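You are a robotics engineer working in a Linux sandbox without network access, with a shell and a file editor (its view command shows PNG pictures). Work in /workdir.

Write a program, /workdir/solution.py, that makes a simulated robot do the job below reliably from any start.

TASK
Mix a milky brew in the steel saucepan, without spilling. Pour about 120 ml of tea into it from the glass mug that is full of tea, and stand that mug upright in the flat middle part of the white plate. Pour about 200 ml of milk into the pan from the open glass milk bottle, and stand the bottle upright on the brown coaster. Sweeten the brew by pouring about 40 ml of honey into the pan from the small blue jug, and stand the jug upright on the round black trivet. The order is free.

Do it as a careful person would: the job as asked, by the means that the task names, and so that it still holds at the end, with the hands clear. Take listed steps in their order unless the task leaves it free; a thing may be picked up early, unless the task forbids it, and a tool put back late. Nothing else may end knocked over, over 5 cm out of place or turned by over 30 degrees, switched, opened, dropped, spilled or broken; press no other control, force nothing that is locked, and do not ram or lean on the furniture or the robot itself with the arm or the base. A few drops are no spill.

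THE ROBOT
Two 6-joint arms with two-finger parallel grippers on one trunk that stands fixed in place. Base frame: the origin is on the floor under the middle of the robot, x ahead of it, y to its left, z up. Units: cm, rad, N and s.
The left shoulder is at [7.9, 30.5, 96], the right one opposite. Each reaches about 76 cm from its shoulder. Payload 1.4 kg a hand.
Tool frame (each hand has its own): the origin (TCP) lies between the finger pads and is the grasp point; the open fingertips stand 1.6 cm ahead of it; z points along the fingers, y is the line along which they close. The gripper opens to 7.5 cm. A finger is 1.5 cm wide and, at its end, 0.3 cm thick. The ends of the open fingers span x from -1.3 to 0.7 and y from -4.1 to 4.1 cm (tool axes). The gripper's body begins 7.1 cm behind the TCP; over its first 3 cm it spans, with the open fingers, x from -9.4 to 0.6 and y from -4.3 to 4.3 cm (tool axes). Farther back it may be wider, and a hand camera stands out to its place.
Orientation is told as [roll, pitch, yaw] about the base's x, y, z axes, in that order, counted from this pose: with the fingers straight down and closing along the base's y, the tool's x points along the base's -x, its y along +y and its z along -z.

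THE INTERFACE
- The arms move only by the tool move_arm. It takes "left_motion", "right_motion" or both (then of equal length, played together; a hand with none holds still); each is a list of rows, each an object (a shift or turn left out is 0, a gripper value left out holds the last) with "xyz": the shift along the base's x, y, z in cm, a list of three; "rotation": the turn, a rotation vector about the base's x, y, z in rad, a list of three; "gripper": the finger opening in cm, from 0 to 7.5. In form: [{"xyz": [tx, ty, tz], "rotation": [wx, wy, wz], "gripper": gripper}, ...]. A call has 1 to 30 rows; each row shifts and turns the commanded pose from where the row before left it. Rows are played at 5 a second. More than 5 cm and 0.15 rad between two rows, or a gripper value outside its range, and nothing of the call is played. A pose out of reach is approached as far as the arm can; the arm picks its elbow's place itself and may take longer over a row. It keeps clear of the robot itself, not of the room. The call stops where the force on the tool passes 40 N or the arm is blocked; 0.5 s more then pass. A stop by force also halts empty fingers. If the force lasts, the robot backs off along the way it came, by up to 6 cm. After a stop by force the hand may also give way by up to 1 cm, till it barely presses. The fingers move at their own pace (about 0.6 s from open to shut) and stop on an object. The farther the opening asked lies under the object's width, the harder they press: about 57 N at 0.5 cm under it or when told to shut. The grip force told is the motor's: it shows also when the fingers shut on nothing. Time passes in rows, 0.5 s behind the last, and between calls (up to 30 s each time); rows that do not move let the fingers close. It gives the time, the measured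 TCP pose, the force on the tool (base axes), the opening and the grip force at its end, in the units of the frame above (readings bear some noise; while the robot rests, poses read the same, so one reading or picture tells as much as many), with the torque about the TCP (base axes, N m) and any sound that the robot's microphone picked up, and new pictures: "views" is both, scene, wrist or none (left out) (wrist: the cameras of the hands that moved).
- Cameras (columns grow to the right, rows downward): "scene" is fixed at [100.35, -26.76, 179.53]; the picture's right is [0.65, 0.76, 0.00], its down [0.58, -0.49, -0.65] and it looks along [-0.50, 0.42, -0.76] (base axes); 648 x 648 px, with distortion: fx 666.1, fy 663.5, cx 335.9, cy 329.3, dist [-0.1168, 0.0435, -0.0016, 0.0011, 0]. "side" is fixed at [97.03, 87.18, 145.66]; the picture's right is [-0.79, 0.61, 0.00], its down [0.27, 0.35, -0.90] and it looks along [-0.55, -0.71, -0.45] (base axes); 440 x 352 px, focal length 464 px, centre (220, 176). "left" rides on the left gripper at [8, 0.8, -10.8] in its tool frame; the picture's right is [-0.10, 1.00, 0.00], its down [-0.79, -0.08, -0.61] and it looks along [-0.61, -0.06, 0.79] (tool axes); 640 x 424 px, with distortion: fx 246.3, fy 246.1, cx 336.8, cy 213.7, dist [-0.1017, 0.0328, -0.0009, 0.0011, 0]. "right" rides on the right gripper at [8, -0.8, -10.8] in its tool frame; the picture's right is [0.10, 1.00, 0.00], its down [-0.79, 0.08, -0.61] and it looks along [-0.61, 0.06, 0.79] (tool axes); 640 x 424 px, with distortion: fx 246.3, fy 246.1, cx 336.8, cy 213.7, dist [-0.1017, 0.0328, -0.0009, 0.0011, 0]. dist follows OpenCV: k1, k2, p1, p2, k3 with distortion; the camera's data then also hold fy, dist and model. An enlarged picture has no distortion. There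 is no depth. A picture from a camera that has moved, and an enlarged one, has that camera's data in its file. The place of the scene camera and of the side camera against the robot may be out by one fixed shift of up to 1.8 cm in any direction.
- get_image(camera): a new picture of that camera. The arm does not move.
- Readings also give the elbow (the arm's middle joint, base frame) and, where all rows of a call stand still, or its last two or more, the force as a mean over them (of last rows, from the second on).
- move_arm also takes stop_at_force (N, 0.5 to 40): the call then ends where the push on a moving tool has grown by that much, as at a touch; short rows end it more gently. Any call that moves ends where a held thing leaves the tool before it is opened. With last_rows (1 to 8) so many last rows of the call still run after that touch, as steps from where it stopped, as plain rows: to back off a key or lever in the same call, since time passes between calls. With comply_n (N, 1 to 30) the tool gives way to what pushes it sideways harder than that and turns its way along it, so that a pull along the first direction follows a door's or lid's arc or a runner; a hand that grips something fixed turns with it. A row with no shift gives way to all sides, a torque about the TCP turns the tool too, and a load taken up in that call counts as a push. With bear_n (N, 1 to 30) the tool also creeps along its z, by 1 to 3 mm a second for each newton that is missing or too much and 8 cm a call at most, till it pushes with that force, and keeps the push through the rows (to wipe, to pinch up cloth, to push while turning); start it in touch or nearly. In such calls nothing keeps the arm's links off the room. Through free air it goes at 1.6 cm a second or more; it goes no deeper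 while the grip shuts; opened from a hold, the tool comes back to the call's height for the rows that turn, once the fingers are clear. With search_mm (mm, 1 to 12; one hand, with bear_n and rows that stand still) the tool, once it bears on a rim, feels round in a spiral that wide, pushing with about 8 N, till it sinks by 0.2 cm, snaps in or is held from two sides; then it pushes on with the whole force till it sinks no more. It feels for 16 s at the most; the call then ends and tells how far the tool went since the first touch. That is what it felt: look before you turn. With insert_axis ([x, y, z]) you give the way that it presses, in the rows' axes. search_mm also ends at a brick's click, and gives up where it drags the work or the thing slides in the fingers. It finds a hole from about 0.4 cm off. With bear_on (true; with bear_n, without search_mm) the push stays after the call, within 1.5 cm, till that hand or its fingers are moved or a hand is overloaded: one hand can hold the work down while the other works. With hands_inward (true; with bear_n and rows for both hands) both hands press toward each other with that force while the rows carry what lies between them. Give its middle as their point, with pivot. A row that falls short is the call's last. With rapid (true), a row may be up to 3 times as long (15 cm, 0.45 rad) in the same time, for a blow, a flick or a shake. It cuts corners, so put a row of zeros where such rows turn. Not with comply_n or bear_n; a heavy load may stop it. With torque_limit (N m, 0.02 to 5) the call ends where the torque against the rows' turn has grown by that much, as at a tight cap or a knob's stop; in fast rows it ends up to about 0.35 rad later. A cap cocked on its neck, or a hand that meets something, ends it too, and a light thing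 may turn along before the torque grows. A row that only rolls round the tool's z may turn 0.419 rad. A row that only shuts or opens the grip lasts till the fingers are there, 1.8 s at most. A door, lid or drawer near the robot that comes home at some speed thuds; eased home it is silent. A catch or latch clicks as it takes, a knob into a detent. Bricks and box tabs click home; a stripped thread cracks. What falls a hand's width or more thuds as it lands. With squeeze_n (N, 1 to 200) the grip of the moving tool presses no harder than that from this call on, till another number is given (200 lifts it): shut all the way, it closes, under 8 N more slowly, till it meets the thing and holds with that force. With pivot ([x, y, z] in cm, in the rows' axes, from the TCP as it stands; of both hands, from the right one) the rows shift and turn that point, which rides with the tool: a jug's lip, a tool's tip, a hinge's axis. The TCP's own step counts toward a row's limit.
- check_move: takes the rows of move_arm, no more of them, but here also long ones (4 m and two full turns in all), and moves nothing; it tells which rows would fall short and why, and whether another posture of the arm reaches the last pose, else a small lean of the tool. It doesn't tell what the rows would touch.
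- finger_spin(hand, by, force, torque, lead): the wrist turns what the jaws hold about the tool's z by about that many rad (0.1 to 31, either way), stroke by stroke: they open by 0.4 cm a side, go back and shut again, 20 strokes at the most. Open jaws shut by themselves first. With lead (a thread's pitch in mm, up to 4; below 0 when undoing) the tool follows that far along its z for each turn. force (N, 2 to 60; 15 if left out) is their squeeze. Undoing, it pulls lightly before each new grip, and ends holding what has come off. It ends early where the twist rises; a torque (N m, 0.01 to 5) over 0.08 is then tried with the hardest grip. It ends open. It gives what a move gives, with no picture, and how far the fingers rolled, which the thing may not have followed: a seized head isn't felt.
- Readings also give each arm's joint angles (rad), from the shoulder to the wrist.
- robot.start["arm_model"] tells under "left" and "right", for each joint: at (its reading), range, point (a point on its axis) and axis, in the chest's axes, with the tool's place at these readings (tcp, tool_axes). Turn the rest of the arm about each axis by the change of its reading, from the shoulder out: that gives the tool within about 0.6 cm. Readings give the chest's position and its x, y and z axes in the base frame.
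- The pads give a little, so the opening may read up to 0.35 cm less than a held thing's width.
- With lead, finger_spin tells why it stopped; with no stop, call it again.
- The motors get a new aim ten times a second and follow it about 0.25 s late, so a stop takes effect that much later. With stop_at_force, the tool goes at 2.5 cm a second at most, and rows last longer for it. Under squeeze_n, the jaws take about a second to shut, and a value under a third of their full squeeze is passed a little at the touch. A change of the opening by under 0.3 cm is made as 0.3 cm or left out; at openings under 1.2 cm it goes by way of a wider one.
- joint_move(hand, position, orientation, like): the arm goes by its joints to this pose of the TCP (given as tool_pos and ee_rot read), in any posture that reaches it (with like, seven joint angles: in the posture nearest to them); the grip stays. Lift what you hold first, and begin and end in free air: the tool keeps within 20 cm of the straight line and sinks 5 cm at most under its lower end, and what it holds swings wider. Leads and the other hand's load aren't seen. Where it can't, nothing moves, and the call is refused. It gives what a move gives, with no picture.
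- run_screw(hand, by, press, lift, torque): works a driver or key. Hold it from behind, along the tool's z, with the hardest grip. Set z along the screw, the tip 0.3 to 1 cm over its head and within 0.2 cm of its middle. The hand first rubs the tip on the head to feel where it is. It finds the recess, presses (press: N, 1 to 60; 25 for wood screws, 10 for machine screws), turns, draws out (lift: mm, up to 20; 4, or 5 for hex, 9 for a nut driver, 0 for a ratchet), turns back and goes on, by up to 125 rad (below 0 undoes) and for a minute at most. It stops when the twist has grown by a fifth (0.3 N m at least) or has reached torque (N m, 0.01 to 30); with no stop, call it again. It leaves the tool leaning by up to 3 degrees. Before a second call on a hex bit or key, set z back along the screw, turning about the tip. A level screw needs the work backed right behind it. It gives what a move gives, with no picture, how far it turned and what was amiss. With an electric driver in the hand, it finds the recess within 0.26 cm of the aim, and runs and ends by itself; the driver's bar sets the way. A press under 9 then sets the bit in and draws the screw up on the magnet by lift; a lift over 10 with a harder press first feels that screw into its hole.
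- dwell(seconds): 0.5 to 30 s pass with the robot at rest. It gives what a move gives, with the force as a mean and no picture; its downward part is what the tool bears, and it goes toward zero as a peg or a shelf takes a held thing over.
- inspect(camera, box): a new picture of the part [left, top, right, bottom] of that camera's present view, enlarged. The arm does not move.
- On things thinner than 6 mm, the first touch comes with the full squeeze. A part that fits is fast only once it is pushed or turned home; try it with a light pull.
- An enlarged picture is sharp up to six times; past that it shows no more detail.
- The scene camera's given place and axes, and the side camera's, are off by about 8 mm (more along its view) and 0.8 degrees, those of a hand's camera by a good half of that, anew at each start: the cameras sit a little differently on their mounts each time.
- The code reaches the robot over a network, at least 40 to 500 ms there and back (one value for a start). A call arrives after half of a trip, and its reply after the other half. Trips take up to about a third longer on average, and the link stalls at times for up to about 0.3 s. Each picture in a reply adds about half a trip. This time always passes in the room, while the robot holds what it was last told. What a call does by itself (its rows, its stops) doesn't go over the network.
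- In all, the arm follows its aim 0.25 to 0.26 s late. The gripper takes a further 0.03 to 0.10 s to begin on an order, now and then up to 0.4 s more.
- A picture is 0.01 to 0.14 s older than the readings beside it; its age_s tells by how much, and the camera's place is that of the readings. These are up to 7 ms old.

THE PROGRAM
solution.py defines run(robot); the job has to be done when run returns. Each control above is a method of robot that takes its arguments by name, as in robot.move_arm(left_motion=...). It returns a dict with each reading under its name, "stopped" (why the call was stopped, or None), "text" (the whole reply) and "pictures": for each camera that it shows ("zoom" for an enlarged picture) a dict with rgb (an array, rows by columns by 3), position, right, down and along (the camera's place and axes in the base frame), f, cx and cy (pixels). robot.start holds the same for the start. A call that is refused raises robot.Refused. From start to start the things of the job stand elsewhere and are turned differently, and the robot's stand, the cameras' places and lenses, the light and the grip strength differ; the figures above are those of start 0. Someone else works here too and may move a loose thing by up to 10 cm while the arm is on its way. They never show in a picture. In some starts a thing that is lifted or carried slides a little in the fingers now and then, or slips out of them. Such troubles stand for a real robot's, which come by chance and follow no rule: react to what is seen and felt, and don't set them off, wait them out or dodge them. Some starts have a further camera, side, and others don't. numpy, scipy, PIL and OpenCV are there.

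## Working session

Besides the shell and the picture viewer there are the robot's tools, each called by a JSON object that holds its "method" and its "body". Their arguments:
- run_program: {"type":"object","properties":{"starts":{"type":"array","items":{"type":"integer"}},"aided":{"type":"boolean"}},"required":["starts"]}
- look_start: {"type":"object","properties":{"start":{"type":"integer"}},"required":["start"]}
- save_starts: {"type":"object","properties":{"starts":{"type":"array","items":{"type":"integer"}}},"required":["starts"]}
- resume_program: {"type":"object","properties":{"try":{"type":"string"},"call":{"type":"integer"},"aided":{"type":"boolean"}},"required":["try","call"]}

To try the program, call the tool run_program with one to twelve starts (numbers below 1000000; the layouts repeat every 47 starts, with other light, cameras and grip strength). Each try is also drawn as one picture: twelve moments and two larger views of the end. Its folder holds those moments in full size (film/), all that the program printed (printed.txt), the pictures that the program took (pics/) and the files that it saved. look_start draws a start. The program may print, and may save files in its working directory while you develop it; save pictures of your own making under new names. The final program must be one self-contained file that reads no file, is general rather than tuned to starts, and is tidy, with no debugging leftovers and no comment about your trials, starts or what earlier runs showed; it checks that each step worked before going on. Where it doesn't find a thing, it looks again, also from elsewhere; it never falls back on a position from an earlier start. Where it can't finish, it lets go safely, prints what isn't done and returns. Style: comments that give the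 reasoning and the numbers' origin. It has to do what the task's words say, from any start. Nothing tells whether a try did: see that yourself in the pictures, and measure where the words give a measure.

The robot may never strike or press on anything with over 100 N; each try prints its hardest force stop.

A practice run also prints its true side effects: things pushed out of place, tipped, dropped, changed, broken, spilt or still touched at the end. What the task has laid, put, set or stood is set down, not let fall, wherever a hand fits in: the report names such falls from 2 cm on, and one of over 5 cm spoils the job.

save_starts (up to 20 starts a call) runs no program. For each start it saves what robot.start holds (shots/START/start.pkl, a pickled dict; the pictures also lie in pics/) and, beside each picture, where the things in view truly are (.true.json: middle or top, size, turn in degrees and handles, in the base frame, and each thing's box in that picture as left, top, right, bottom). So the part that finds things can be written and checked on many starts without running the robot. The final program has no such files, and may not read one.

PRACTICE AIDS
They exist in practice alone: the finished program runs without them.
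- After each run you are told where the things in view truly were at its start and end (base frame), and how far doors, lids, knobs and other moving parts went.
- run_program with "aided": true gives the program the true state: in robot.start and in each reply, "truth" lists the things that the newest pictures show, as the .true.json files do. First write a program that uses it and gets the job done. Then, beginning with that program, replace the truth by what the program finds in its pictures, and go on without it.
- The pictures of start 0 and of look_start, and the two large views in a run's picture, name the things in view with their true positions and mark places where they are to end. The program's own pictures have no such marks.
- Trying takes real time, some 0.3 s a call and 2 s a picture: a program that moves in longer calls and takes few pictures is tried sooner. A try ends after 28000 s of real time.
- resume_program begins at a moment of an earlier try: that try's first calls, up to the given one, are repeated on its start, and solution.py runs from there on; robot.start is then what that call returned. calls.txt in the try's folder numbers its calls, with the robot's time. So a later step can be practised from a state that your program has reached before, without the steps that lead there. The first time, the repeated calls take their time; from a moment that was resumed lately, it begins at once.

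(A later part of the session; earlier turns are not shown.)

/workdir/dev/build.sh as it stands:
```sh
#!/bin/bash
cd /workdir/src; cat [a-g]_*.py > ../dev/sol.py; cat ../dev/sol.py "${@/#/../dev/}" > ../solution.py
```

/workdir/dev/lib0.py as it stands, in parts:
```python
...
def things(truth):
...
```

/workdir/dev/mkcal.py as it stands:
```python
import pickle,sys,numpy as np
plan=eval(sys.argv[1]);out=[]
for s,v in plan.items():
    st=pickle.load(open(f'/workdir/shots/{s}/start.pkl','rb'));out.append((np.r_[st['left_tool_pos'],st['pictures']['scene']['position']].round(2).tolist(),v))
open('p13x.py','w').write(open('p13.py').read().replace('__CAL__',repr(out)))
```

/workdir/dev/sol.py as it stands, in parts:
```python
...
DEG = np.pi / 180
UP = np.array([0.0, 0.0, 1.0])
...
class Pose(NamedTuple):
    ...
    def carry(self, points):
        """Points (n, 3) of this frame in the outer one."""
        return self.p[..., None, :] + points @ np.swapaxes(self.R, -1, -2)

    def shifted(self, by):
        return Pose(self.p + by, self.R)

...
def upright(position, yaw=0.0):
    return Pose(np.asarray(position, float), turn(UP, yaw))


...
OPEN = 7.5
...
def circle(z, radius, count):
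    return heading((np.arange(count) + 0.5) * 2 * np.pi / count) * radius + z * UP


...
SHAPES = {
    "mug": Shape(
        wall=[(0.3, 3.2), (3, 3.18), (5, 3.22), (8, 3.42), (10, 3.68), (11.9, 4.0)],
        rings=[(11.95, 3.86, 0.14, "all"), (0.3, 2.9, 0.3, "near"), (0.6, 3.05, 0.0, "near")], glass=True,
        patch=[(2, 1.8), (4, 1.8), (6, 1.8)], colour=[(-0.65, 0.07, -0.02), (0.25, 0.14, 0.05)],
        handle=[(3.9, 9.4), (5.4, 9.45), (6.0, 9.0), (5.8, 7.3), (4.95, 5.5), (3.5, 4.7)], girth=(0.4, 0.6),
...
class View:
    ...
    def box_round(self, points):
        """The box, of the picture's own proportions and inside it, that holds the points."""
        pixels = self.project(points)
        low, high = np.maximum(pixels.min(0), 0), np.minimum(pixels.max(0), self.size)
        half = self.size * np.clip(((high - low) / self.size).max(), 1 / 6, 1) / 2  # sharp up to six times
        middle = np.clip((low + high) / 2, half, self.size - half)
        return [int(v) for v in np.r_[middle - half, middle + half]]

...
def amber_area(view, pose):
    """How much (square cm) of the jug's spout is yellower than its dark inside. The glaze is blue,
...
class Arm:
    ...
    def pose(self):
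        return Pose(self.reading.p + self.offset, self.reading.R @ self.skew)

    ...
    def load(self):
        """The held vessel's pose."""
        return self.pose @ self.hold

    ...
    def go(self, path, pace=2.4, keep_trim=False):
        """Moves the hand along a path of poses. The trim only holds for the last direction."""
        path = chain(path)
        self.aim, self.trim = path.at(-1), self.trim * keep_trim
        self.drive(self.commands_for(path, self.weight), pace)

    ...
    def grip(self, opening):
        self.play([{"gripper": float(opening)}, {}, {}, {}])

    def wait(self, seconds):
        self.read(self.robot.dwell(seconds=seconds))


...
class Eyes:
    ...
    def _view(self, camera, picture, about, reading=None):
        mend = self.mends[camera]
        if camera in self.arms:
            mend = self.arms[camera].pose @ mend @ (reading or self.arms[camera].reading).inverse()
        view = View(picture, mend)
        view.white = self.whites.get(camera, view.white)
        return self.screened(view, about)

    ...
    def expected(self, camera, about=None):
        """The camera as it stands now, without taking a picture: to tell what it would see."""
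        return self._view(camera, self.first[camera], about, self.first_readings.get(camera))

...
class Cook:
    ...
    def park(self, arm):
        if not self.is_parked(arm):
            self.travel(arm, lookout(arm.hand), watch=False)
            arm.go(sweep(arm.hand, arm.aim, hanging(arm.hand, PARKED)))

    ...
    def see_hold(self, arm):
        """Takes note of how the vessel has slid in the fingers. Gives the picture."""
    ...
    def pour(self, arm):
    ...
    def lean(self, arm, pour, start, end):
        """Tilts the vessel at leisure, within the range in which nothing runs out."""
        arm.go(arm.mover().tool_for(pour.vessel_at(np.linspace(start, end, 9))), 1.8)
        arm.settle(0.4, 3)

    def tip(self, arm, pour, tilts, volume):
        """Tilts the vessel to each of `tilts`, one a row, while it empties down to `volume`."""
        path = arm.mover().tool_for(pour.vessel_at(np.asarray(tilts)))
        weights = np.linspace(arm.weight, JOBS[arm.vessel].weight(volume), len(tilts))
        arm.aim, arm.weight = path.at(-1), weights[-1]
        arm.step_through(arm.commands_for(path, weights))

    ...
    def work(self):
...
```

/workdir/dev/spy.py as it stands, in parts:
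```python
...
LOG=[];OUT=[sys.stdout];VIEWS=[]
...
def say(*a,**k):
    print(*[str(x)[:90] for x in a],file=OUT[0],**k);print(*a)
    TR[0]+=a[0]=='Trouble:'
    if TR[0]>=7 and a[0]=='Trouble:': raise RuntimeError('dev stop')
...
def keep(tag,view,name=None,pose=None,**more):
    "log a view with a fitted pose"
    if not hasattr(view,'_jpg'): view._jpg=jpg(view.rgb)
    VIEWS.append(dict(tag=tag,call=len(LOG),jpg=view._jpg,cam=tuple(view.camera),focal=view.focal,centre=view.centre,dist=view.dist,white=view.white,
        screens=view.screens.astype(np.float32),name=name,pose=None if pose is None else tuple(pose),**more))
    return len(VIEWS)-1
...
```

```bash
cd /workdir; cat src/e_plan.py
```

```text
# ---------------------------------------------------------------- planning

AMPLE = 3.0   # clearances are followed up to this, cm
ENOUGH = 2.2  # more than this makes a plan no better: the map is good to 0.7 cm, the hand to 0.5
AZIMUTHS = np.arange(-170, 181, 10) * DEG


def things_gap(things, points, radii):
    """Least distance of each set of balls (..., n, 3) from the things."""
    gaps, radii = np.full(points.shape[:-1], AMPLE), np.broadcast_to(radii, points.shape[:-1])
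    for name, pose in things.items():
        shape, own = SHAPES[name], placed(SHAPES[name].balls, pose)
        margin = AMPLE + radii.max(initial=0) + 1.5
        near = points[..., 2] < own[:, 2].max() + margin
        for axis in (0, 1):
            near &= (points[..., axis] > own[:, axis].min() - margin) & (points[..., axis] < own[:, axis].max() + margin)
        local = (points[near] - pose.p) @ pose.R
        gaps[near] = np.minimum(gaps[near], np.minimum(shape.body_gap(local), shape.handle_gap(local)) - radii[near])
    return gaps.min(-1)


def without(things, *names):
    return {name: pose for name, pose in things.items() if name not in names}


class Mover:
    """One hand, with or without a vessel in it; `hold` is the vessel's pose in the tool frame."""

    def __init__(self, hand, vessel=None, hold=None, opening=OPEN):
        self.hand, self.vessel, self.hold = hand, vessel, hold
        self.balls = hand_balls(hand, opening)
        self.load = None if vessel is None else SHAPES[vessel].balls

    def gaps(self, tools, arm, things, resting_on=None):
        """At each pose of the ways (the last axis of the stack `tools`), the least gap to the worktop
        and the things. If a way ends with the load standing, `resting_on` lists what it may touch
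        besides the worktop, and it may come ever nearer to its neighbours."""
        points = tools.carry(self.balls[:, :3])
        gaps = [things_gap(things, arm, ARM_BALL), things_gap(things, points, self.balls[:, 3]),
                1.5 * (points[..., 2] - self.balls[:, 3] - COUNTER).min(-1)]
        if self.vessel:
            points = (tools @ self.hold).carry(self.load[:, :3])
            gap = things_gap(without(things, *resting_on or ()), points, self.load[:, 3])
            if resting_on is None:
                gaps += [gap, points[..., 2].min(-1) - COUNTER]
            else:
                gaps.append(gap + np.linspace(0, 1.5, gap.shape[-1]))
        return np.minimum.reduce(gaps)

    def clearance(self, tools, things, resting_on=None):
        """For each way, its least gap or room to the arm's limits."""
        tools = tools.full()
        room, arm = posture(self.hand, tools)
        room = np.array(np.minimum(room.min(-1), AMPLE))
        live = room > 0
        room[live] = np.minimum(room[live], self.gaps(tools.at(live), arm[live], things, resting_on).min(-1))
        return room - (room <= 0)  # so that no lesser cost makes a touch look like the better choice

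    def overload(self, tools):
        """The cost of postures in which the load bends the hand down far. From about 15 degrees
        on, friction included, the robot takes itself for blocked and lets the hand sink."""
        give = sag(self.hand, tools, self.hold.carry(SHAPES[self.vessel].centre[None])[0])
        bent = JOBS[self.vessel].weight() * np.hypot(give[..., 1:4].sum(-1), give[..., 4])
        return 0.5 * np.maximum(bent / DEG - 11.5, 0)

    def tool_for(self, vessel_pose):
        return vessel_pose @ self.hold.inverse()

    def drawn_in(self, pose, farther):
        """The pose drawn toward the shoulder until it is within reach, and `farther` cm more."""
        outward = (pose.p - shoulder(self.hand)) * [1, 1, 0]
        most = max(np.linalg.norm(outward) - 27, 0)
        draws = np.minimum(np.arange(16), most)
        room = posture(self.hand, pose.shifted(-unit(outward) * draws[:, None]))[0]
        return pose.shifted(-unit(outward) * min(draws[np.minimum(room, 1).argmax()] + farther, most))

    def detours(self, start, end):
        """Ways from `start` to `end` as lists of stops, the plainest first: direct, or lifted and drawn
        in. A steep hand can't rise far, so for the lifted part it may also take on the flatter of the
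        two pitches, or raise its fingers by 14 degrees: that spills nothing from an upright vessel."""
        yield [start, end]
        flatter = max(start, end, key=lambda pose: pose.R[2, 2])
        manners = ["plain"]
        if abs(start.R[2, 2] - end.R[2, 2]) > 0.1:
            manners.append("flatter")
        if self.vessel is None or (chain(start, end) @ self.hold).R[:, 2, 2].min() > np.cos(15 * DEG):
            manners.append("raised")
        options = itertools.product((4, 8, 11, 14, 19, 25), (0, 4, 9, 15), range(len(manners)))
        for rise, draw, manner in sorted(options, key=lambda option: np.dot(option, [1, 1.5, 8])):
            stops = [start]
            for pose in (start, end):
                swing = azimuth_of(pose.p - shoulder(self.hand)) - azimuth_of(flatter.p - shoulder(self.hand))
                axes = {"plain": pose.R, "flatter": turn(UP, swing) @ flatter.R,
                        "raised": turn(heading(azimuth_of(pose.R[:, 2]) - np.pi / 2), 14 * DEG) @ pose.R}[manners[manner]]
                place = np.r_[pose.p[:2], max(pose.p[2], min(start.p[2], end.p[2]) + rise)]
                stops.append(self.drawn_in(Pose(place, axes), draw))
            yield stops + [end]

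    def route(self, start, end, things, margin=0.6):
        """The legs of the first detour that keeps well clear, else of the one that lacks least, and
        whether it is safe: `margin` cm from everything, or not much nearer than its ends are."""
        best, least = None, np.inf
        for stops in self.detours(start, end):
            legs = [sweep(self.hand, a, b, 8 + int(np.linalg.norm(b.p - a.p) / 2)) for a, b in zip(stops, stops[1:])]
            path = chain(*legs)
            room, arm = posture(self.hand, path)
            run = np.r_[0, np.cumsum(np.linalg.norm(np.diff(path.p, axis=0), axis=1))]
            lack = 2 * shortfall(room, run, 0.5)
            if lack < least:
                gaps = self.gaps(path, arm, things)
                safe = shortfall(gaps, 0 * run, 1.0) < 1.0 - margin and shortfall(room, 0 * run, 0.0) < 1.0
                lack = max(lack, shortfall(gaps, run, 2.5)) + 3 * (not safe)
                if lack < least:
                    best, least = ([leg for leg in legs if not np.allclose(leg.R[0], leg.R[-1]) or np.ptp(leg.p, axis=0).any()], safe), lack
                    self.dev = round(float(lack), 1), round(float(gaps.min()), 1), round(float(room.min()), 1)  # DEV
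            if least < 0.3:
                break
        return best


def shortfall(room, run, wanted):
    """By how much the room along a way is less than wanted. Near the ends, which may be tight, it
    only has to grow by a quarter of the way `run` from them."""
    return (np.minimum(np.minimum(room[0] + run / 4, room[-1] + (run[-1] - run) / 4), wanted) - room).max()


def slides(tools, offsets, count=4):
    """Straight ways that end at `tools` and begin `offsets` (back, up) from them. With a third
    number, the fingers begin raised by so many degrees, and are as they should be 2/3 along."""
    tools, (back, up, raised) = tools.full(), (*offsets, 0)[:3]
    shares, azimuth = np.linspace(1, 0, count), azimuth_of(tools.R[..., None, :, 2])
    return Pose(tools.p[..., None, :] + (up * UP - back * heading(azimuth)) * shares[:, None],
                turn(heading(azimuth - np.pi / 2), raised * DEG * np.maximum(1.5 * shares - 0.5, 0)) @ tools.R[..., None, :, :])


def strain(hand, tools):
    """How far the fingers point away from the arm's own direction (rad); ties go to the least."""
    return np.abs(wrap(azimuth_of(tools.R[..., 2]) - azimuth_of(tools.p - shoulder(hand))))


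class Grasp(NamedTuple):
    hand: str
    vessel: str
    grip: Grip
    hold: Pose  # the vessel's pose in the tool frame

    def mover(self):
        return Mover(self.hand, self.vessel, self.hold, self.grip.width)

    def blind(self):
        """From 0 to 1: how far labels hide the liquid's level from the hand's camera.
        It is enough that a fifth of the wall before it is bare."""
        eye = self.hold.inverse().carry(np.array([[8, 0.8 * SIDE[self.hand], -10.8]]))[0]
        bare = ~SHAPES[self.vessel].labelled(azimuth_of(eye) + span(55 * DEG, 5 * DEG), 5.0, 0.3)
        return max(1 - 5 * bare.mean(), 0)

    def slid(self):
        """How far the vessel has slid down in the fingers."""
        return self.hold.inverse().p[2] - self.grip.height

    def rise(self):
        """How far the open hand has to go up, or down, to where it can pass the vessel."""
        return self.grip.drop - max(self.slid() - 0.3, 0)

    def snugness(self):
        """Clearance between the vessel's handle and the hand, on the way in and when shut."""
        tool, gaps = self.hold.inverse(), []
        for mover, way in [(Mover(self.hand), slides(tool, self.grip.ways[0], 8)), (self.mover(), tool)]:
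            gaps.append((SHAPES[self.vessel].handle_gap(way.carry(mover.balls[:, :3])) - mover.balls[:, 3]).min())
        return min(gaps)


def all_grasps(vessel):
    grasps = []
    for hand, grip in itertools.product(SIDE, JOBS[vessel].grips):
        for pitch, handle in itertools.product(grip.pitches, grip.handles):
            tool = Pose(np.array([-grip.short, 0, grip.height]), tool_axes(0, pitch * DEG))
            grasps.append(Grasp(hand, vessel, grip, tool.inverse() @ upright(np.zeros(3), handle * DEG)))
    return [grasp for grasp in grasps if grasp.snugness() > 0.3]


LIFTS = ((0.0, 4.0), (4.0, 3.5), (0.0, 4.0, 12), (2.0, 3.5, 12))  # (back, up, raised) to where a vessel is lifted, and from where it is set down


class Stand(NamedTuple):
    """Taking a vessel from a place, or putting it there."""
    worth: float  # mainly the least clearance, cm
    pose: Pose
    lift: tuple
    way: tuple
    rise: float


def rate_stands(grasp, poses, things, resting_on=()):
    """The worth of the grasp at each of the vessel's poses, with the best lift and way there."""
    mover, rest = grasp.mover(), without(things, grasp.vessel)
    tools = mover.tool_for(poses)
    lifts = np.minimum([mover.clearance(slides(tools, lift), rest, resting_on) for lift in LIFTS], ENOUGH)
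    above = tools.shifted(grasp.rise() * UP)
    ways = np.minimum([Mover(grasp.hand).clearance(slides(above, way), rest) for way in grasp.grip.ways], ENOUGH)
    worth = np.minimum(lifts.max(0), ways.max(0)) - 0.2 * strain(grasp.hand, tools) - mover.overload(tools)
    return worth, lifts.argmax(0), ways.argmax(0)


def best_stand(grasp, poses, things, resting_on=(), cost=0.0):
    poses = chain(poses)
    worth, lift, way = rate_stands(grasp, poses, things, resting_on)
    i = (worth - cost).argmax()
    return Stand(float((worth - cost)[i]), poses.at(i), LIFTS[lift[i]], grasp.grip.ways[way[i]], grasp.rise())


def all_ways_round(places):
    """A vessel at each of the places, turned every way."""
    return chain(upright(places[:, None], AZIMUTHS))


def plan_on_mat(grasp, things):
    """The best way to stand the vessel on its mat."""
    job = JOBS[grasp.vessel]
    middle = things[job.mat].p + job.seat * UP
    offsets = np.vstack([np.zeros((1, 3))] + [circle(0, job.leeway * k, 8) for k in (0.6, 1) if job.leeway])
    poses = all_ways_round(middle + offsets)
    offsets = poses.p - middle  # counted from a point 1 cm toward the handle, which is to be over the mat too
    return best_stand(grasp, poses, things, [job.mat], 0.04 * (offsets * (offsets + 2 * poses.R[..., 0])).sum(1))


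class Pour(NamedTuple):
    """Tilting a vessel over the pan."""
    worth: float
    lip: np.ndarray    # the point of its rim that the liquid leaves by, in its own frame
    toward: float      # azimuth of the stream
    tilts: np.ndarray
    places: np.ndarray  # of the lip at those tilts

    def vessel_at(self, tilt):
        toward, index = np.asarray(self.toward), np.interp(tilt, self.tilts, np.arange(len(self.tilts)))
        R = turn(np.cross(UP, heading(toward)), tilt) @ turn(UP, toward - azimuth_of(self.lip))
        shares = np.maximum(1 - np.abs(np.asarray(index)[..., None] - np.arange(len(self.tilts))), 0)
        return Pose(shares @ self.places - R @ self.lip, R)


LANDING = 5.2  # the stream stays this near the pan's middle; the pan's inside radius is 8.7 cm


def lip_heights(grasp, lip, tilts):
    """The lowest heights of the lip at which the vessel and the camera's housing stay 2.2 cm above the
    pan's rim; 3 cm for the jug, which may swing. Upright they stay higher, as friction leaves the hand
    up to 1.5 cm low on the way back."""
    pan, toward = SHAPES["pan"], unit(lip * [1, 1, 0])
    balls = np.vstack([SHAPES[grasp.vessel].balls, placed(hand_balls(grasp.hand, OPEN)[-1:], grasp.hold.inverse())])
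    points = (balls[:, :3] - lip) @ np.swapaxes(turn(np.cross(UP, toward), tilts), -1, -2)
    over_pan = np.hypot(points[..., 0], points[..., 1]) < pan.width + 7
    margin = np.interp(tilts, [0, JOBS[grasp.vessel].dry * DEG], [3.6, 3.0 if grasp.vessel == "jug" else 2.2])
    return pan.height + margin + np.where(over_pan, balls[:, 3] - points[..., 2], 0.5).max(-1).clip(0.5)


def stream_gap(grasp, lip, tilts):
    """How far the middle of the falling stream stays from the hand."""
    pour = Pour(0, lip, 0.0, tilts, np.zeros((len(tilts), 3)))
    mover = grasp.mover()
    balls = placed(mover.balls, mover.tool_for(pour.vessel_at(tilts)))
    stream = grid([0], [0], -np.arange(10))
    return (np.linalg.norm(balls[..., None, :3] - stream, axis=-1) - balls[..., 3:]).min()


def plan_pour(grasp, things):
    """The best way to tilt the vessel over the pan. A weak flow clings to the wall and drips from
    the foot, so the lip goes past the pan's middle, as far as the stream's arc allows."""
    shape, job, mover = SHAPES[grasp.vessel], JOBS[grasp.vessel], grasp.mover()
    pan, rest, toward = things["pan"].p, without(things, grasp.vessel), AZIMUTHS[:, None]
    inward = unit((shoulder(grasp.hand) - pan) * [1, 1, 0])
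    # A steep hand can't hold the jug upright over the pan: it comes there tilted a little already.
    starts = [(0, 0)] + (list(itertools.product((15, 30, 45), (0, 8))) if shape.spout else [])  # tilt, and how far drawn in
    best = Pour(-np.inf, *[None] * 4)
    for side, (first, drawn) in itertools.product(grasp.grip.pours, starts):
        lip = shape.lip(np.pi if shape.spout else azimuth_of(grasp.hold.R[2]) + side * DEG)
        tilts = np.r_[np.linspace(first, job.dry, 4)[:-1], np.linspace(job.dry, job.steepest, 6)] * DEG
        # The farther a grip's own lip is from its first choice, the more the weight twists the grip.
        cost = 0.008 * abs(abs(side) - abs(grasp.grip.pours[0])) + 0.005 * first + 0.01 * drawn
        cost += 0.6 * max(2.5 - stream_gap(grasp, lip, tilts[-3:]), 0)
        for nearer, higher in itertools.product((0, 2, 3.5), (0, 1.2, 2.5, 6)):
            if ENOUGH - cost - 0.12 * nearer - 0.1 * higher < best.worth:
                continue
            ahead = nearer * heading(toward) @ inward
            past = min(np.sqrt(LANDING ** 2 - nearer ** 2) - job.throw, 2.5) - np.maximum(ahead, 0)
            places = pan + (lip_heights(grasp, lip, tilts) + higher)[:, None] * UP + past[..., None] * heading(toward)
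            places = places + (nearer + drawn * np.interp(tilts, tilts[[0, 3]], [1, 0]))[:, None] * inward
            tools = mover.tool_for(Pour(0, lip, toward, tilts, places).vessel_at(tilts))
            worth = np.minimum(mover.clearance(tools, rest), ENOUGH) - 0.2 * strain(grasp.hand, tools).mean(-1)
            worth -= cost + 0.12 * nearer + 0.1 * higher + mover.overload(tools).max(-1)
            i = worth.argmax()
            if worth[i] > best.worth:
                best = Pour(float(worth[i]), lip, AZIMUTHS[i], tilts, places[i])
    return best


class Errand(NamedTuple):
    """What to do with one grasp: pour or not, and where to put the vessel (None: on its mat)."""
    worth: float
    grasp: Grasp
    pours: bool
    rest_at: Pose = None
    regrasps: int = 0  # how many further errands the vessel will need

    def tightest(self):
        return self.worth + REGRASP * self.regrasps


REGRASP = 0.5  # what another grasp costs, in cm of clearance
BLIND = 4.0    # and what it costs to pour without seeing the level: more than any plan is worth


def plan_errand(vessel, things, to_pour, spots, bonus=lambda grasp: 0.0):
    """The first errand of the best chain of up to three that gets the vessel poured and on its mat.
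    Between them it may rest at `spots`. A chain is worth as much as its tightest step."""
    grasps, mat = all_grasps(vessel), [JOBS[vessel].mat]
    takes = np.array([best_stand(grasp, things[vessel], things, mat).worth + bonus(grasp) for grasp in grasps])
    if SHAPES[vessel].labels:
        # All grasps of one hand and pitch are alike but for what the labels hide. Enough are the best,
        # the best that shows the level, and those 50 degrees from the best: one of these two shows it.
        count, blind = len(JOBS[vessel].grips[0].handles), np.array([grasp.blind() for grasp in grasps])
        best, seeing = (worth.reshape(-1, count).argmax(1) for worth in (takes, takes - BLIND * blind))
        picks = np.array([best, seeing, best + 5, best - 5] if to_pour else [best]) % count
        picks = np.unique(picks + np.arange(0, len(takes), count))
        grasps, takes = [grasps[i] for i in picks], takes[picks]
    ends = np.array([plan_on_mat(grasp, things).worth for grasp in grasps])
    pours = np.array([plan_pour(grasp, things).worth - BLIND * grasp.blind() if to_pour else np.inf for grasp in grasps])
    direct = np.minimum.reduce([takes, pours, ends]) + 0.02 * takes
    best = Errand(direct.max(), grasps[direct.argmax()], to_pour)
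    if best.worth > ENOUGH - 2 * REGRASP:
        return best

    rests = all_ways_round(spots)
    stands = np.array([rate_stands(grasp, rests, things)[0] for grasp in grasps])
    stands -= 0.005 * np.linalg.norm(rests.p - things[vessel].p, axis=1)

    def onward(limits):
        """For each rest, the worth of going on from there by a grasp that is worth `limits` after."""
        return np.minimum(stands, limits[:, None]).max(0)

    finish = onward(ends)
    again = np.minimum(stands, finish).max(1)  # for each grasp: to another rest, and from there to the mat
    chains = [(to_pour, 1, finish), (to_pour, 2, onward(again))]
    if to_pour:
        chains += [(False, 1, onward(np.minimum(pours, ends))), (False, 2, onward(np.minimum(pours, again)))]
    for pouring, regrasps, later in chains:
        firsts = (np.minimum(takes, pours) if pouring else takes)[:, None]
        worth = np.minimum(np.minimum(firsts, stands), later) + 0.02 * (firsts + stands + later) / 3 - REGRASP * regrasps
        i, j = np.unravel_index(worth.argmax(), worth.shape)
        if worth[i, j] > best.worth:
            best = Errand(worth[i, j], grasps[i], pouring, rests.at(j), regrasps)
    return best
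```

```bash
cd /workdir; for r in runs/03[0234]*; do echo -n "${r#runs/}:$(grep -m1 '^errand' $r/out.txt | awk '{print $2,$5,$7}') | "; done | sed 's/_start/ /g'; echo; grep -n "^def \|^class \|    def " src/d_vision.py; sed -n '/^class View/,/^def /p' src/d_vision.py
```

```text
030 18:jug 8.4 [45.05 | 030 28:jug 8.9 [ | 030 30:jug 8.4 [41.88 | 030 31:jug 8.4 [41.59 | 030 32:jug 8.5 [42.65 | 030 33:jug 8.4 [41.55 | 030 36:jug 8.9 [38.57 | 030 38:jug 8.4 [40.14 | 030 39:jug 8.5 [36.82 | 030 40:jug 8.4 [42.37 | 030 41:jug 8.4 [41.46 | 030 42:jug 8.9 [40.53 | 032 18:jug 8.4 [45.22 | 032 30:jug 8.4 [41.81 | 032 31:jug 8.4 [41.5 | 032 33:jug 8.4 [41.47 | 032 36:jug 8.9 [38.57 | 032 39:jug 8.5 [36.9 | 032 43:jug 8.9 [39.63 | 032 44:jug 8.9 [43.97 | 032 45:jug 8.4 [41.97 | 032 46:jug 8.4 [40.43 | 032 51:jug 8.5 [45.38 | 032 52:jug 8.5 [41.96 | 033 100:jug 8.4 [40.6 | 033 101:jug 8.4 [41.78 | 033 102:jug 8.9 [ | 033 103:jug 8.4 [39.95 | 033 104:jug 8.4 [39.33 | 033 105:jug 8.9 [44.35 | 033 106:jug 8.9 [42.61 | 033 129:jug 8.4 [44.99 | 033 94:jug 8.9 [39.84 | 033 95:jug 8.5 [38.65 | 033 96:jug 8.4 [40.2 | 033 97:jug 8.9 [33.95 | 034 107:jug right False | 034 108:jug left True | 034 109:jug right False | 034 110:jug right False | 034 111:jug left False | 034 113:jug right False | 034 114:jug right False | 034 115:jug left True | 034 116:jug right False | 034 117:jug right False | 034 149:jug right True | 034 176:jug right False | 
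3:class View:
6:    def __init__(self, picture, mend=None):
21:    def box_round(self, points):
29:    def project(self, points):
41:    def rays(self, pixels):
48:    def scale(self, point):
52:    def frames(self, pixels):
55:    def sees(self, points):
58:    def tone(self, blur):
65:    def colour(self, points, blur=1.0):
70:    def edges(self, blur):
82:    def normals(self, points, tangents):
88:    def edge_profile(self, pixels, normals, offsets, blur):
102:def sample(image, pixels):
109:def sight_gap(eye, points, balls):
119:def seen_outline(view, shape, pose, **parts):
125:def match(view, points, tangents, shifts, slack):
134:def fit(view, shape, pose, spread, reach):
167:def peaks(shifts, scores, count, apart):
176:def likeness(view, shape, points):
183:def on_edges(view, shape, pose, details=True):
190:def label_contrast(view, shape, pose, shifts, inset):
198:def judge(view, shape, pose):
210:def shown(view, shape, pose):
215:def label_scores(view, shape, pose, turns):
226:def turn_scores(view, shape, pose, turns):
245:def all_round(shape):
250:def faced(view, shape, pose):
258:def candidates(view, shape, tiles, shifts, slack, count, others=None):
283:def locate(view, shape, guess, across, tilt, turned=False):
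300:def follow(view, shape, guess, shifts, spread, details=True):
311:def by_labels(view, shape, guess, reach, turns, tilt):
336:def pinpoint(view, shape, guess, across, tilt, turned=False):
345:def plumb(view):
367:def middle_of(shape, pose):
371:def at_height(view, point, height):
376:def aside(view, point, other):
381:def stood(view, shape, pose, height):
387:def resect(view, seen, things):
393:    def misfit(x):  # in units of what each may be off: bearings 0.4 deg, the hand 4 deg, the map 3 cm, height 0.5 cm
401:def worktop_tone(view):
407:class Fingers:
413:    def outline(self, eye):
418:def mount_error(view, tool):
class View:
    """A picture with its camera. `mend` corrects the camera's given pose."""

    def __init__(self, picture, mend=None):
        axes = np.array([picture["right"], picture["down"], picture["along"]], float).T
        self.camera = Pose(np.array(picture["position"], float), axes)
        if mend is not None:
            self.camera = mend @ self.camera
        self.eye = self.camera.p
        self.rgb = picture["rgb"]
        self.focal = np.array([picture["f"], picture.get("fy", picture["f"])])
        self.centre = np.array([picture["cx"], picture["cy"]]) - 0.5
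        self.dist = picture.get("dist")
        self.size = np.array(self.rgb.shape[1::-1])
        self.screens = np.zeros((0, 4))  # balls (x, y, z, radius) that may hide things
        self.white = np.zeros(3)         # the tone that colours are counted from
        self._tones, self._edges = {}, {}

    def box_round(self, points):
        """The box, of the picture's own proportions and inside it, that holds the points."""
        pixels = self.project(points)
        low, high = np.maximum(pixels.min(0), 0), np.minimum(pixels.max(0), self.size)
        half = self.size * np.clip(((high - low) / self.size).max(), 1 / 6, 1) / 2  # sharp up to six times
        middle = np.clip((low + high) / 2, half, self.size - half)
        return [int(v) for v in np.r_[middle - half, middle + half]]

    def project(self, points):
        d = (points - self.eye) @ self.camera.R
        xy = d[..., :2] / np.maximum(d[..., 2:], 1e-3)
        if self.dist is not None:
            k1, k2, p1, p2 = self.dist[:4]
            x, y = xy[..., 0], xy[..., 1]
            r2 = np.minimum(x * x + y * y, 4)
            gain = 1 + k1 * r2 + k2 * r2 * r2
            xy = np.stack([x * gain + 2 * p1 * x * y + p2 * (r2 + 2 * x * x),
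                           y * gain + p1 * (r2 + 2 * y * y) + 2 * p2 * x * y], -1)
        return xy * self.focal + self.centre

    def rays(self, pixels):
        """The directions in which those pixels (n, 2) look."""
        xy = (pixels - self.centre) / self.focal
        if self.dist is not None:
            xy = cv2.undistortPoints(xy[:, None], np.eye(3), np.array(self.dist, float))[:, 0]
        return unit(np.c_[xy, np.ones(len(xy))]) @ self.camera.R.T

    def scale(self, point):
        """Pixels to the cm at that point."""
        return self.focal[0] / max((point - self.eye) @ self.camera.R[:, 2], 1)

    def frames(self, pixels):
        return ((pixels > 2) & (pixels < self.size - 3)).all(-1)

    def sees(self, points):
        return self.frames(self.project(points)) & (sight_gap(self.eye, points, self.screens) > 0)

    def tone(self, blur):
        """The smoothed picture in log units, where shade and colour cast are mere offsets."""
        blur = round(blur * 4) / 4
        if blur not in self._tones:
            self._tones[blur] = cv2.GaussianBlur(np.log(self.rgb.astype(np.float32) + 15), (0, 0), blur)
        return self._tones[blur]

    def colour(self, points, blur=1.0):
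        """Brightness, redness (against blue) and greenness at the points, counted from `white`."""
        tone = sample(self.tone(blur), self.project(points)) - self.white
        return tone @ np.array([[1 / 3, 1, -0.5], [1 / 3, 0, 1], [1 / 3, -1, -0.5]])

    def edges(self, blur):
        """Per pixel (cos, sin) of twice the edge normal's angle, times the edge's distinctness.
        Summed along an outline, edges that follow it add up and clutter cancels."""
        blur = round(blur * 2) / 2
        if blur not in self._edges:
            fine = max(0.75, blur / 2)
            gy, gx = (fine * slope for slope in np.gradient(self.tone(fine), axis=(0, 1)))
            xx, yy, xy = (gx * gx).sum(-1), (gy * gy).sum(-1), (gx * gy).sum(-1)
            field = np.dstack([xx - yy, 2 * xy]) / (xx + yy + FAINT ** 2)[..., None]
            self._edges[blur] = cv2.GaussianBlur(field, (0, 0), max(0.5, 0.7 * blur))
        return self._edges[blur]

    def normals(self, points, tangents):
        """The pixels of an outline, and its normals there."""
        pixels = self.project(points)
        along = unit(self.project(points + 0.02 * tangents) - pixels)
        return pixels, along[..., ::-1] * [1, -1]

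    def edge_profile(self, pixels, normals, offsets, blur):
        """How distinct (0 to 1) an edge is at each offset along each normal."""
        step = offsets[1] - offsets[0]
        across = np.r_[offsets[0] - step, offsets, offsets[-1] + step][:, None] * normals[:, None, None]
        along = np.array([-2, 0, 2])[:, None, None] * blur * (normals[:, ::-1] * [-1, 1])[:, None, None]
        grid = pixels[:, None, None] + along + across
        tone = sample(self.tone(blur), grid).mean(1)
        slope = np.linalg.norm(tone[:, 2:] - tone[:, :-2], axis=-1) / (2 * step) * blur
        return slope ** 2 / (slope ** 2 + FAINT ** 2) * self.frames(grid[:, 1, 1:-1])


FAINT = 0.045  # slope of the tone (per blur width) that counts as half an edge; grain stays below it


def sample(image, pixels):
```

```bash
cd /workdir/dev; cat > p14.py <<'EOF'

CAL=__CAL__
def main(robot):
    key=np.r_[robot.start['left_tool_pos'],robot.start['pictures']['scene']['position']]
    X=next(v for p,v in CAL if np.abs(np.array(p)-key).max()<0.15)
    global plan_pour
    real=plan_pour
    def off(g,T):
        SHAPES['pan2']=SHAPES['pan']
        try: return max((real(g,dict(T,pan2=T['pan'],pan=upright(T['pan'].p+d,0))) for d in ([-10,20,0],[-8,-34,0],[-16,0,0])),key=lambda P:P.worth)
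        finally: del SHAPES['pan2']
    if X<0: plan_pour=off;X=-X
    def mouth(C,arm,pose,tag,**k):
        pts=pose.carry(circle(10,4.2,12));r=C.eyes.robot.inspect(camera=arm.hand,box=C.eyes.expected(arm.hand).box_round(pts))
        keep(tag,C.eyes._view(arm.hand,r['pictures']['zoom'],'jug'),'jug',pose,t=arm.time,tool=tuple(arm.pose),w=arm.opening,**k)
    class K(Cook):
        def unfinished(s): return ['jug'] if 'jug' not in s.poured else []
        def shut_on(s,arm,grasp):
            Cook.shut_on(s,arm,grasp)
            if grasp.grip.pours: mouth(s,arm,arm.load(),'peek')
        def withdraw(s,arm):
            if 'jug' in s.poured:
                mouth(s,arm,s.things['jug'],'peek');arm.weight=0.;arm.grip(OPEN);a=arm.aim
                arm.go(a.shifted(4.5*UP),1.0);mouth(s,arm,s.things['jug'],'peek')
                if s.stand.way[0]<2: return s.park(arm)
                arm.go(a,1.0)
            Cook.withdraw(s,arm)
        def pour_honey(s,arm,pour):
            tilt=55*DEG;s.lean(arm,pour,pour.tilts[0],tilt);areas=[];top=None
            while tilt<80*DEG and (top is None or tilt<top):
                tilt+=DEG;s.tip(arm,pour,[tilt]*2,112)
                if top is None or tilt<top-(X-4)*DEG:
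                    areas.append(amber_area(s.see_hold(arm),arm.load()));mouth(s,arm,arm.load(),'spout',area=areas[-1],cmd=tilt/DEG)
                    print("amber", round(tilt / DEG), round(np.arccos(arm.load().R[2, 2]) / DEG, 1), round(areas[-1], 2))
                    if top is None and areas[-1]>max(areas[:2])+.3: top=tilt+(X-.01)*DEG
            for _ in range(5):
                arm.wait(1.5);s.see_hold(arm);mouth(s,arm,arm.load(),'spout',area=0,cmd=tilt/DEG)
            print("top jug", round(tilt / DEG, 1), "read", round(np.arccos(arm.load().R[2, 2]) / DEG, 1));say('X',X,'top',round(tilt/DEG),end='; ')
            s.left['jug']=72
            s.tip(arm,pour,tilt-np.arange(1,7)*4*DEG,72);arm.wait(2.0);s.lean(arm,pour,tilt-24*DEG,pour.tilts[0])
    C=K(robot);C.work()
    say('t',round(max(a.time for a in C.arms.values())),'calls',len(LOG))
EOF
sed -e "s/p13x/p14x/; s/p13.py/p14.py/" mkcal.py > mkcal14.py; python3 mkcal14.py "{28:8,36:9,42:7,43:8,44:9,8:7,14:8,21:6,0:-22,3:-20}"; ./build.sh spy.py p14x.py
```

```text
(no output)
```

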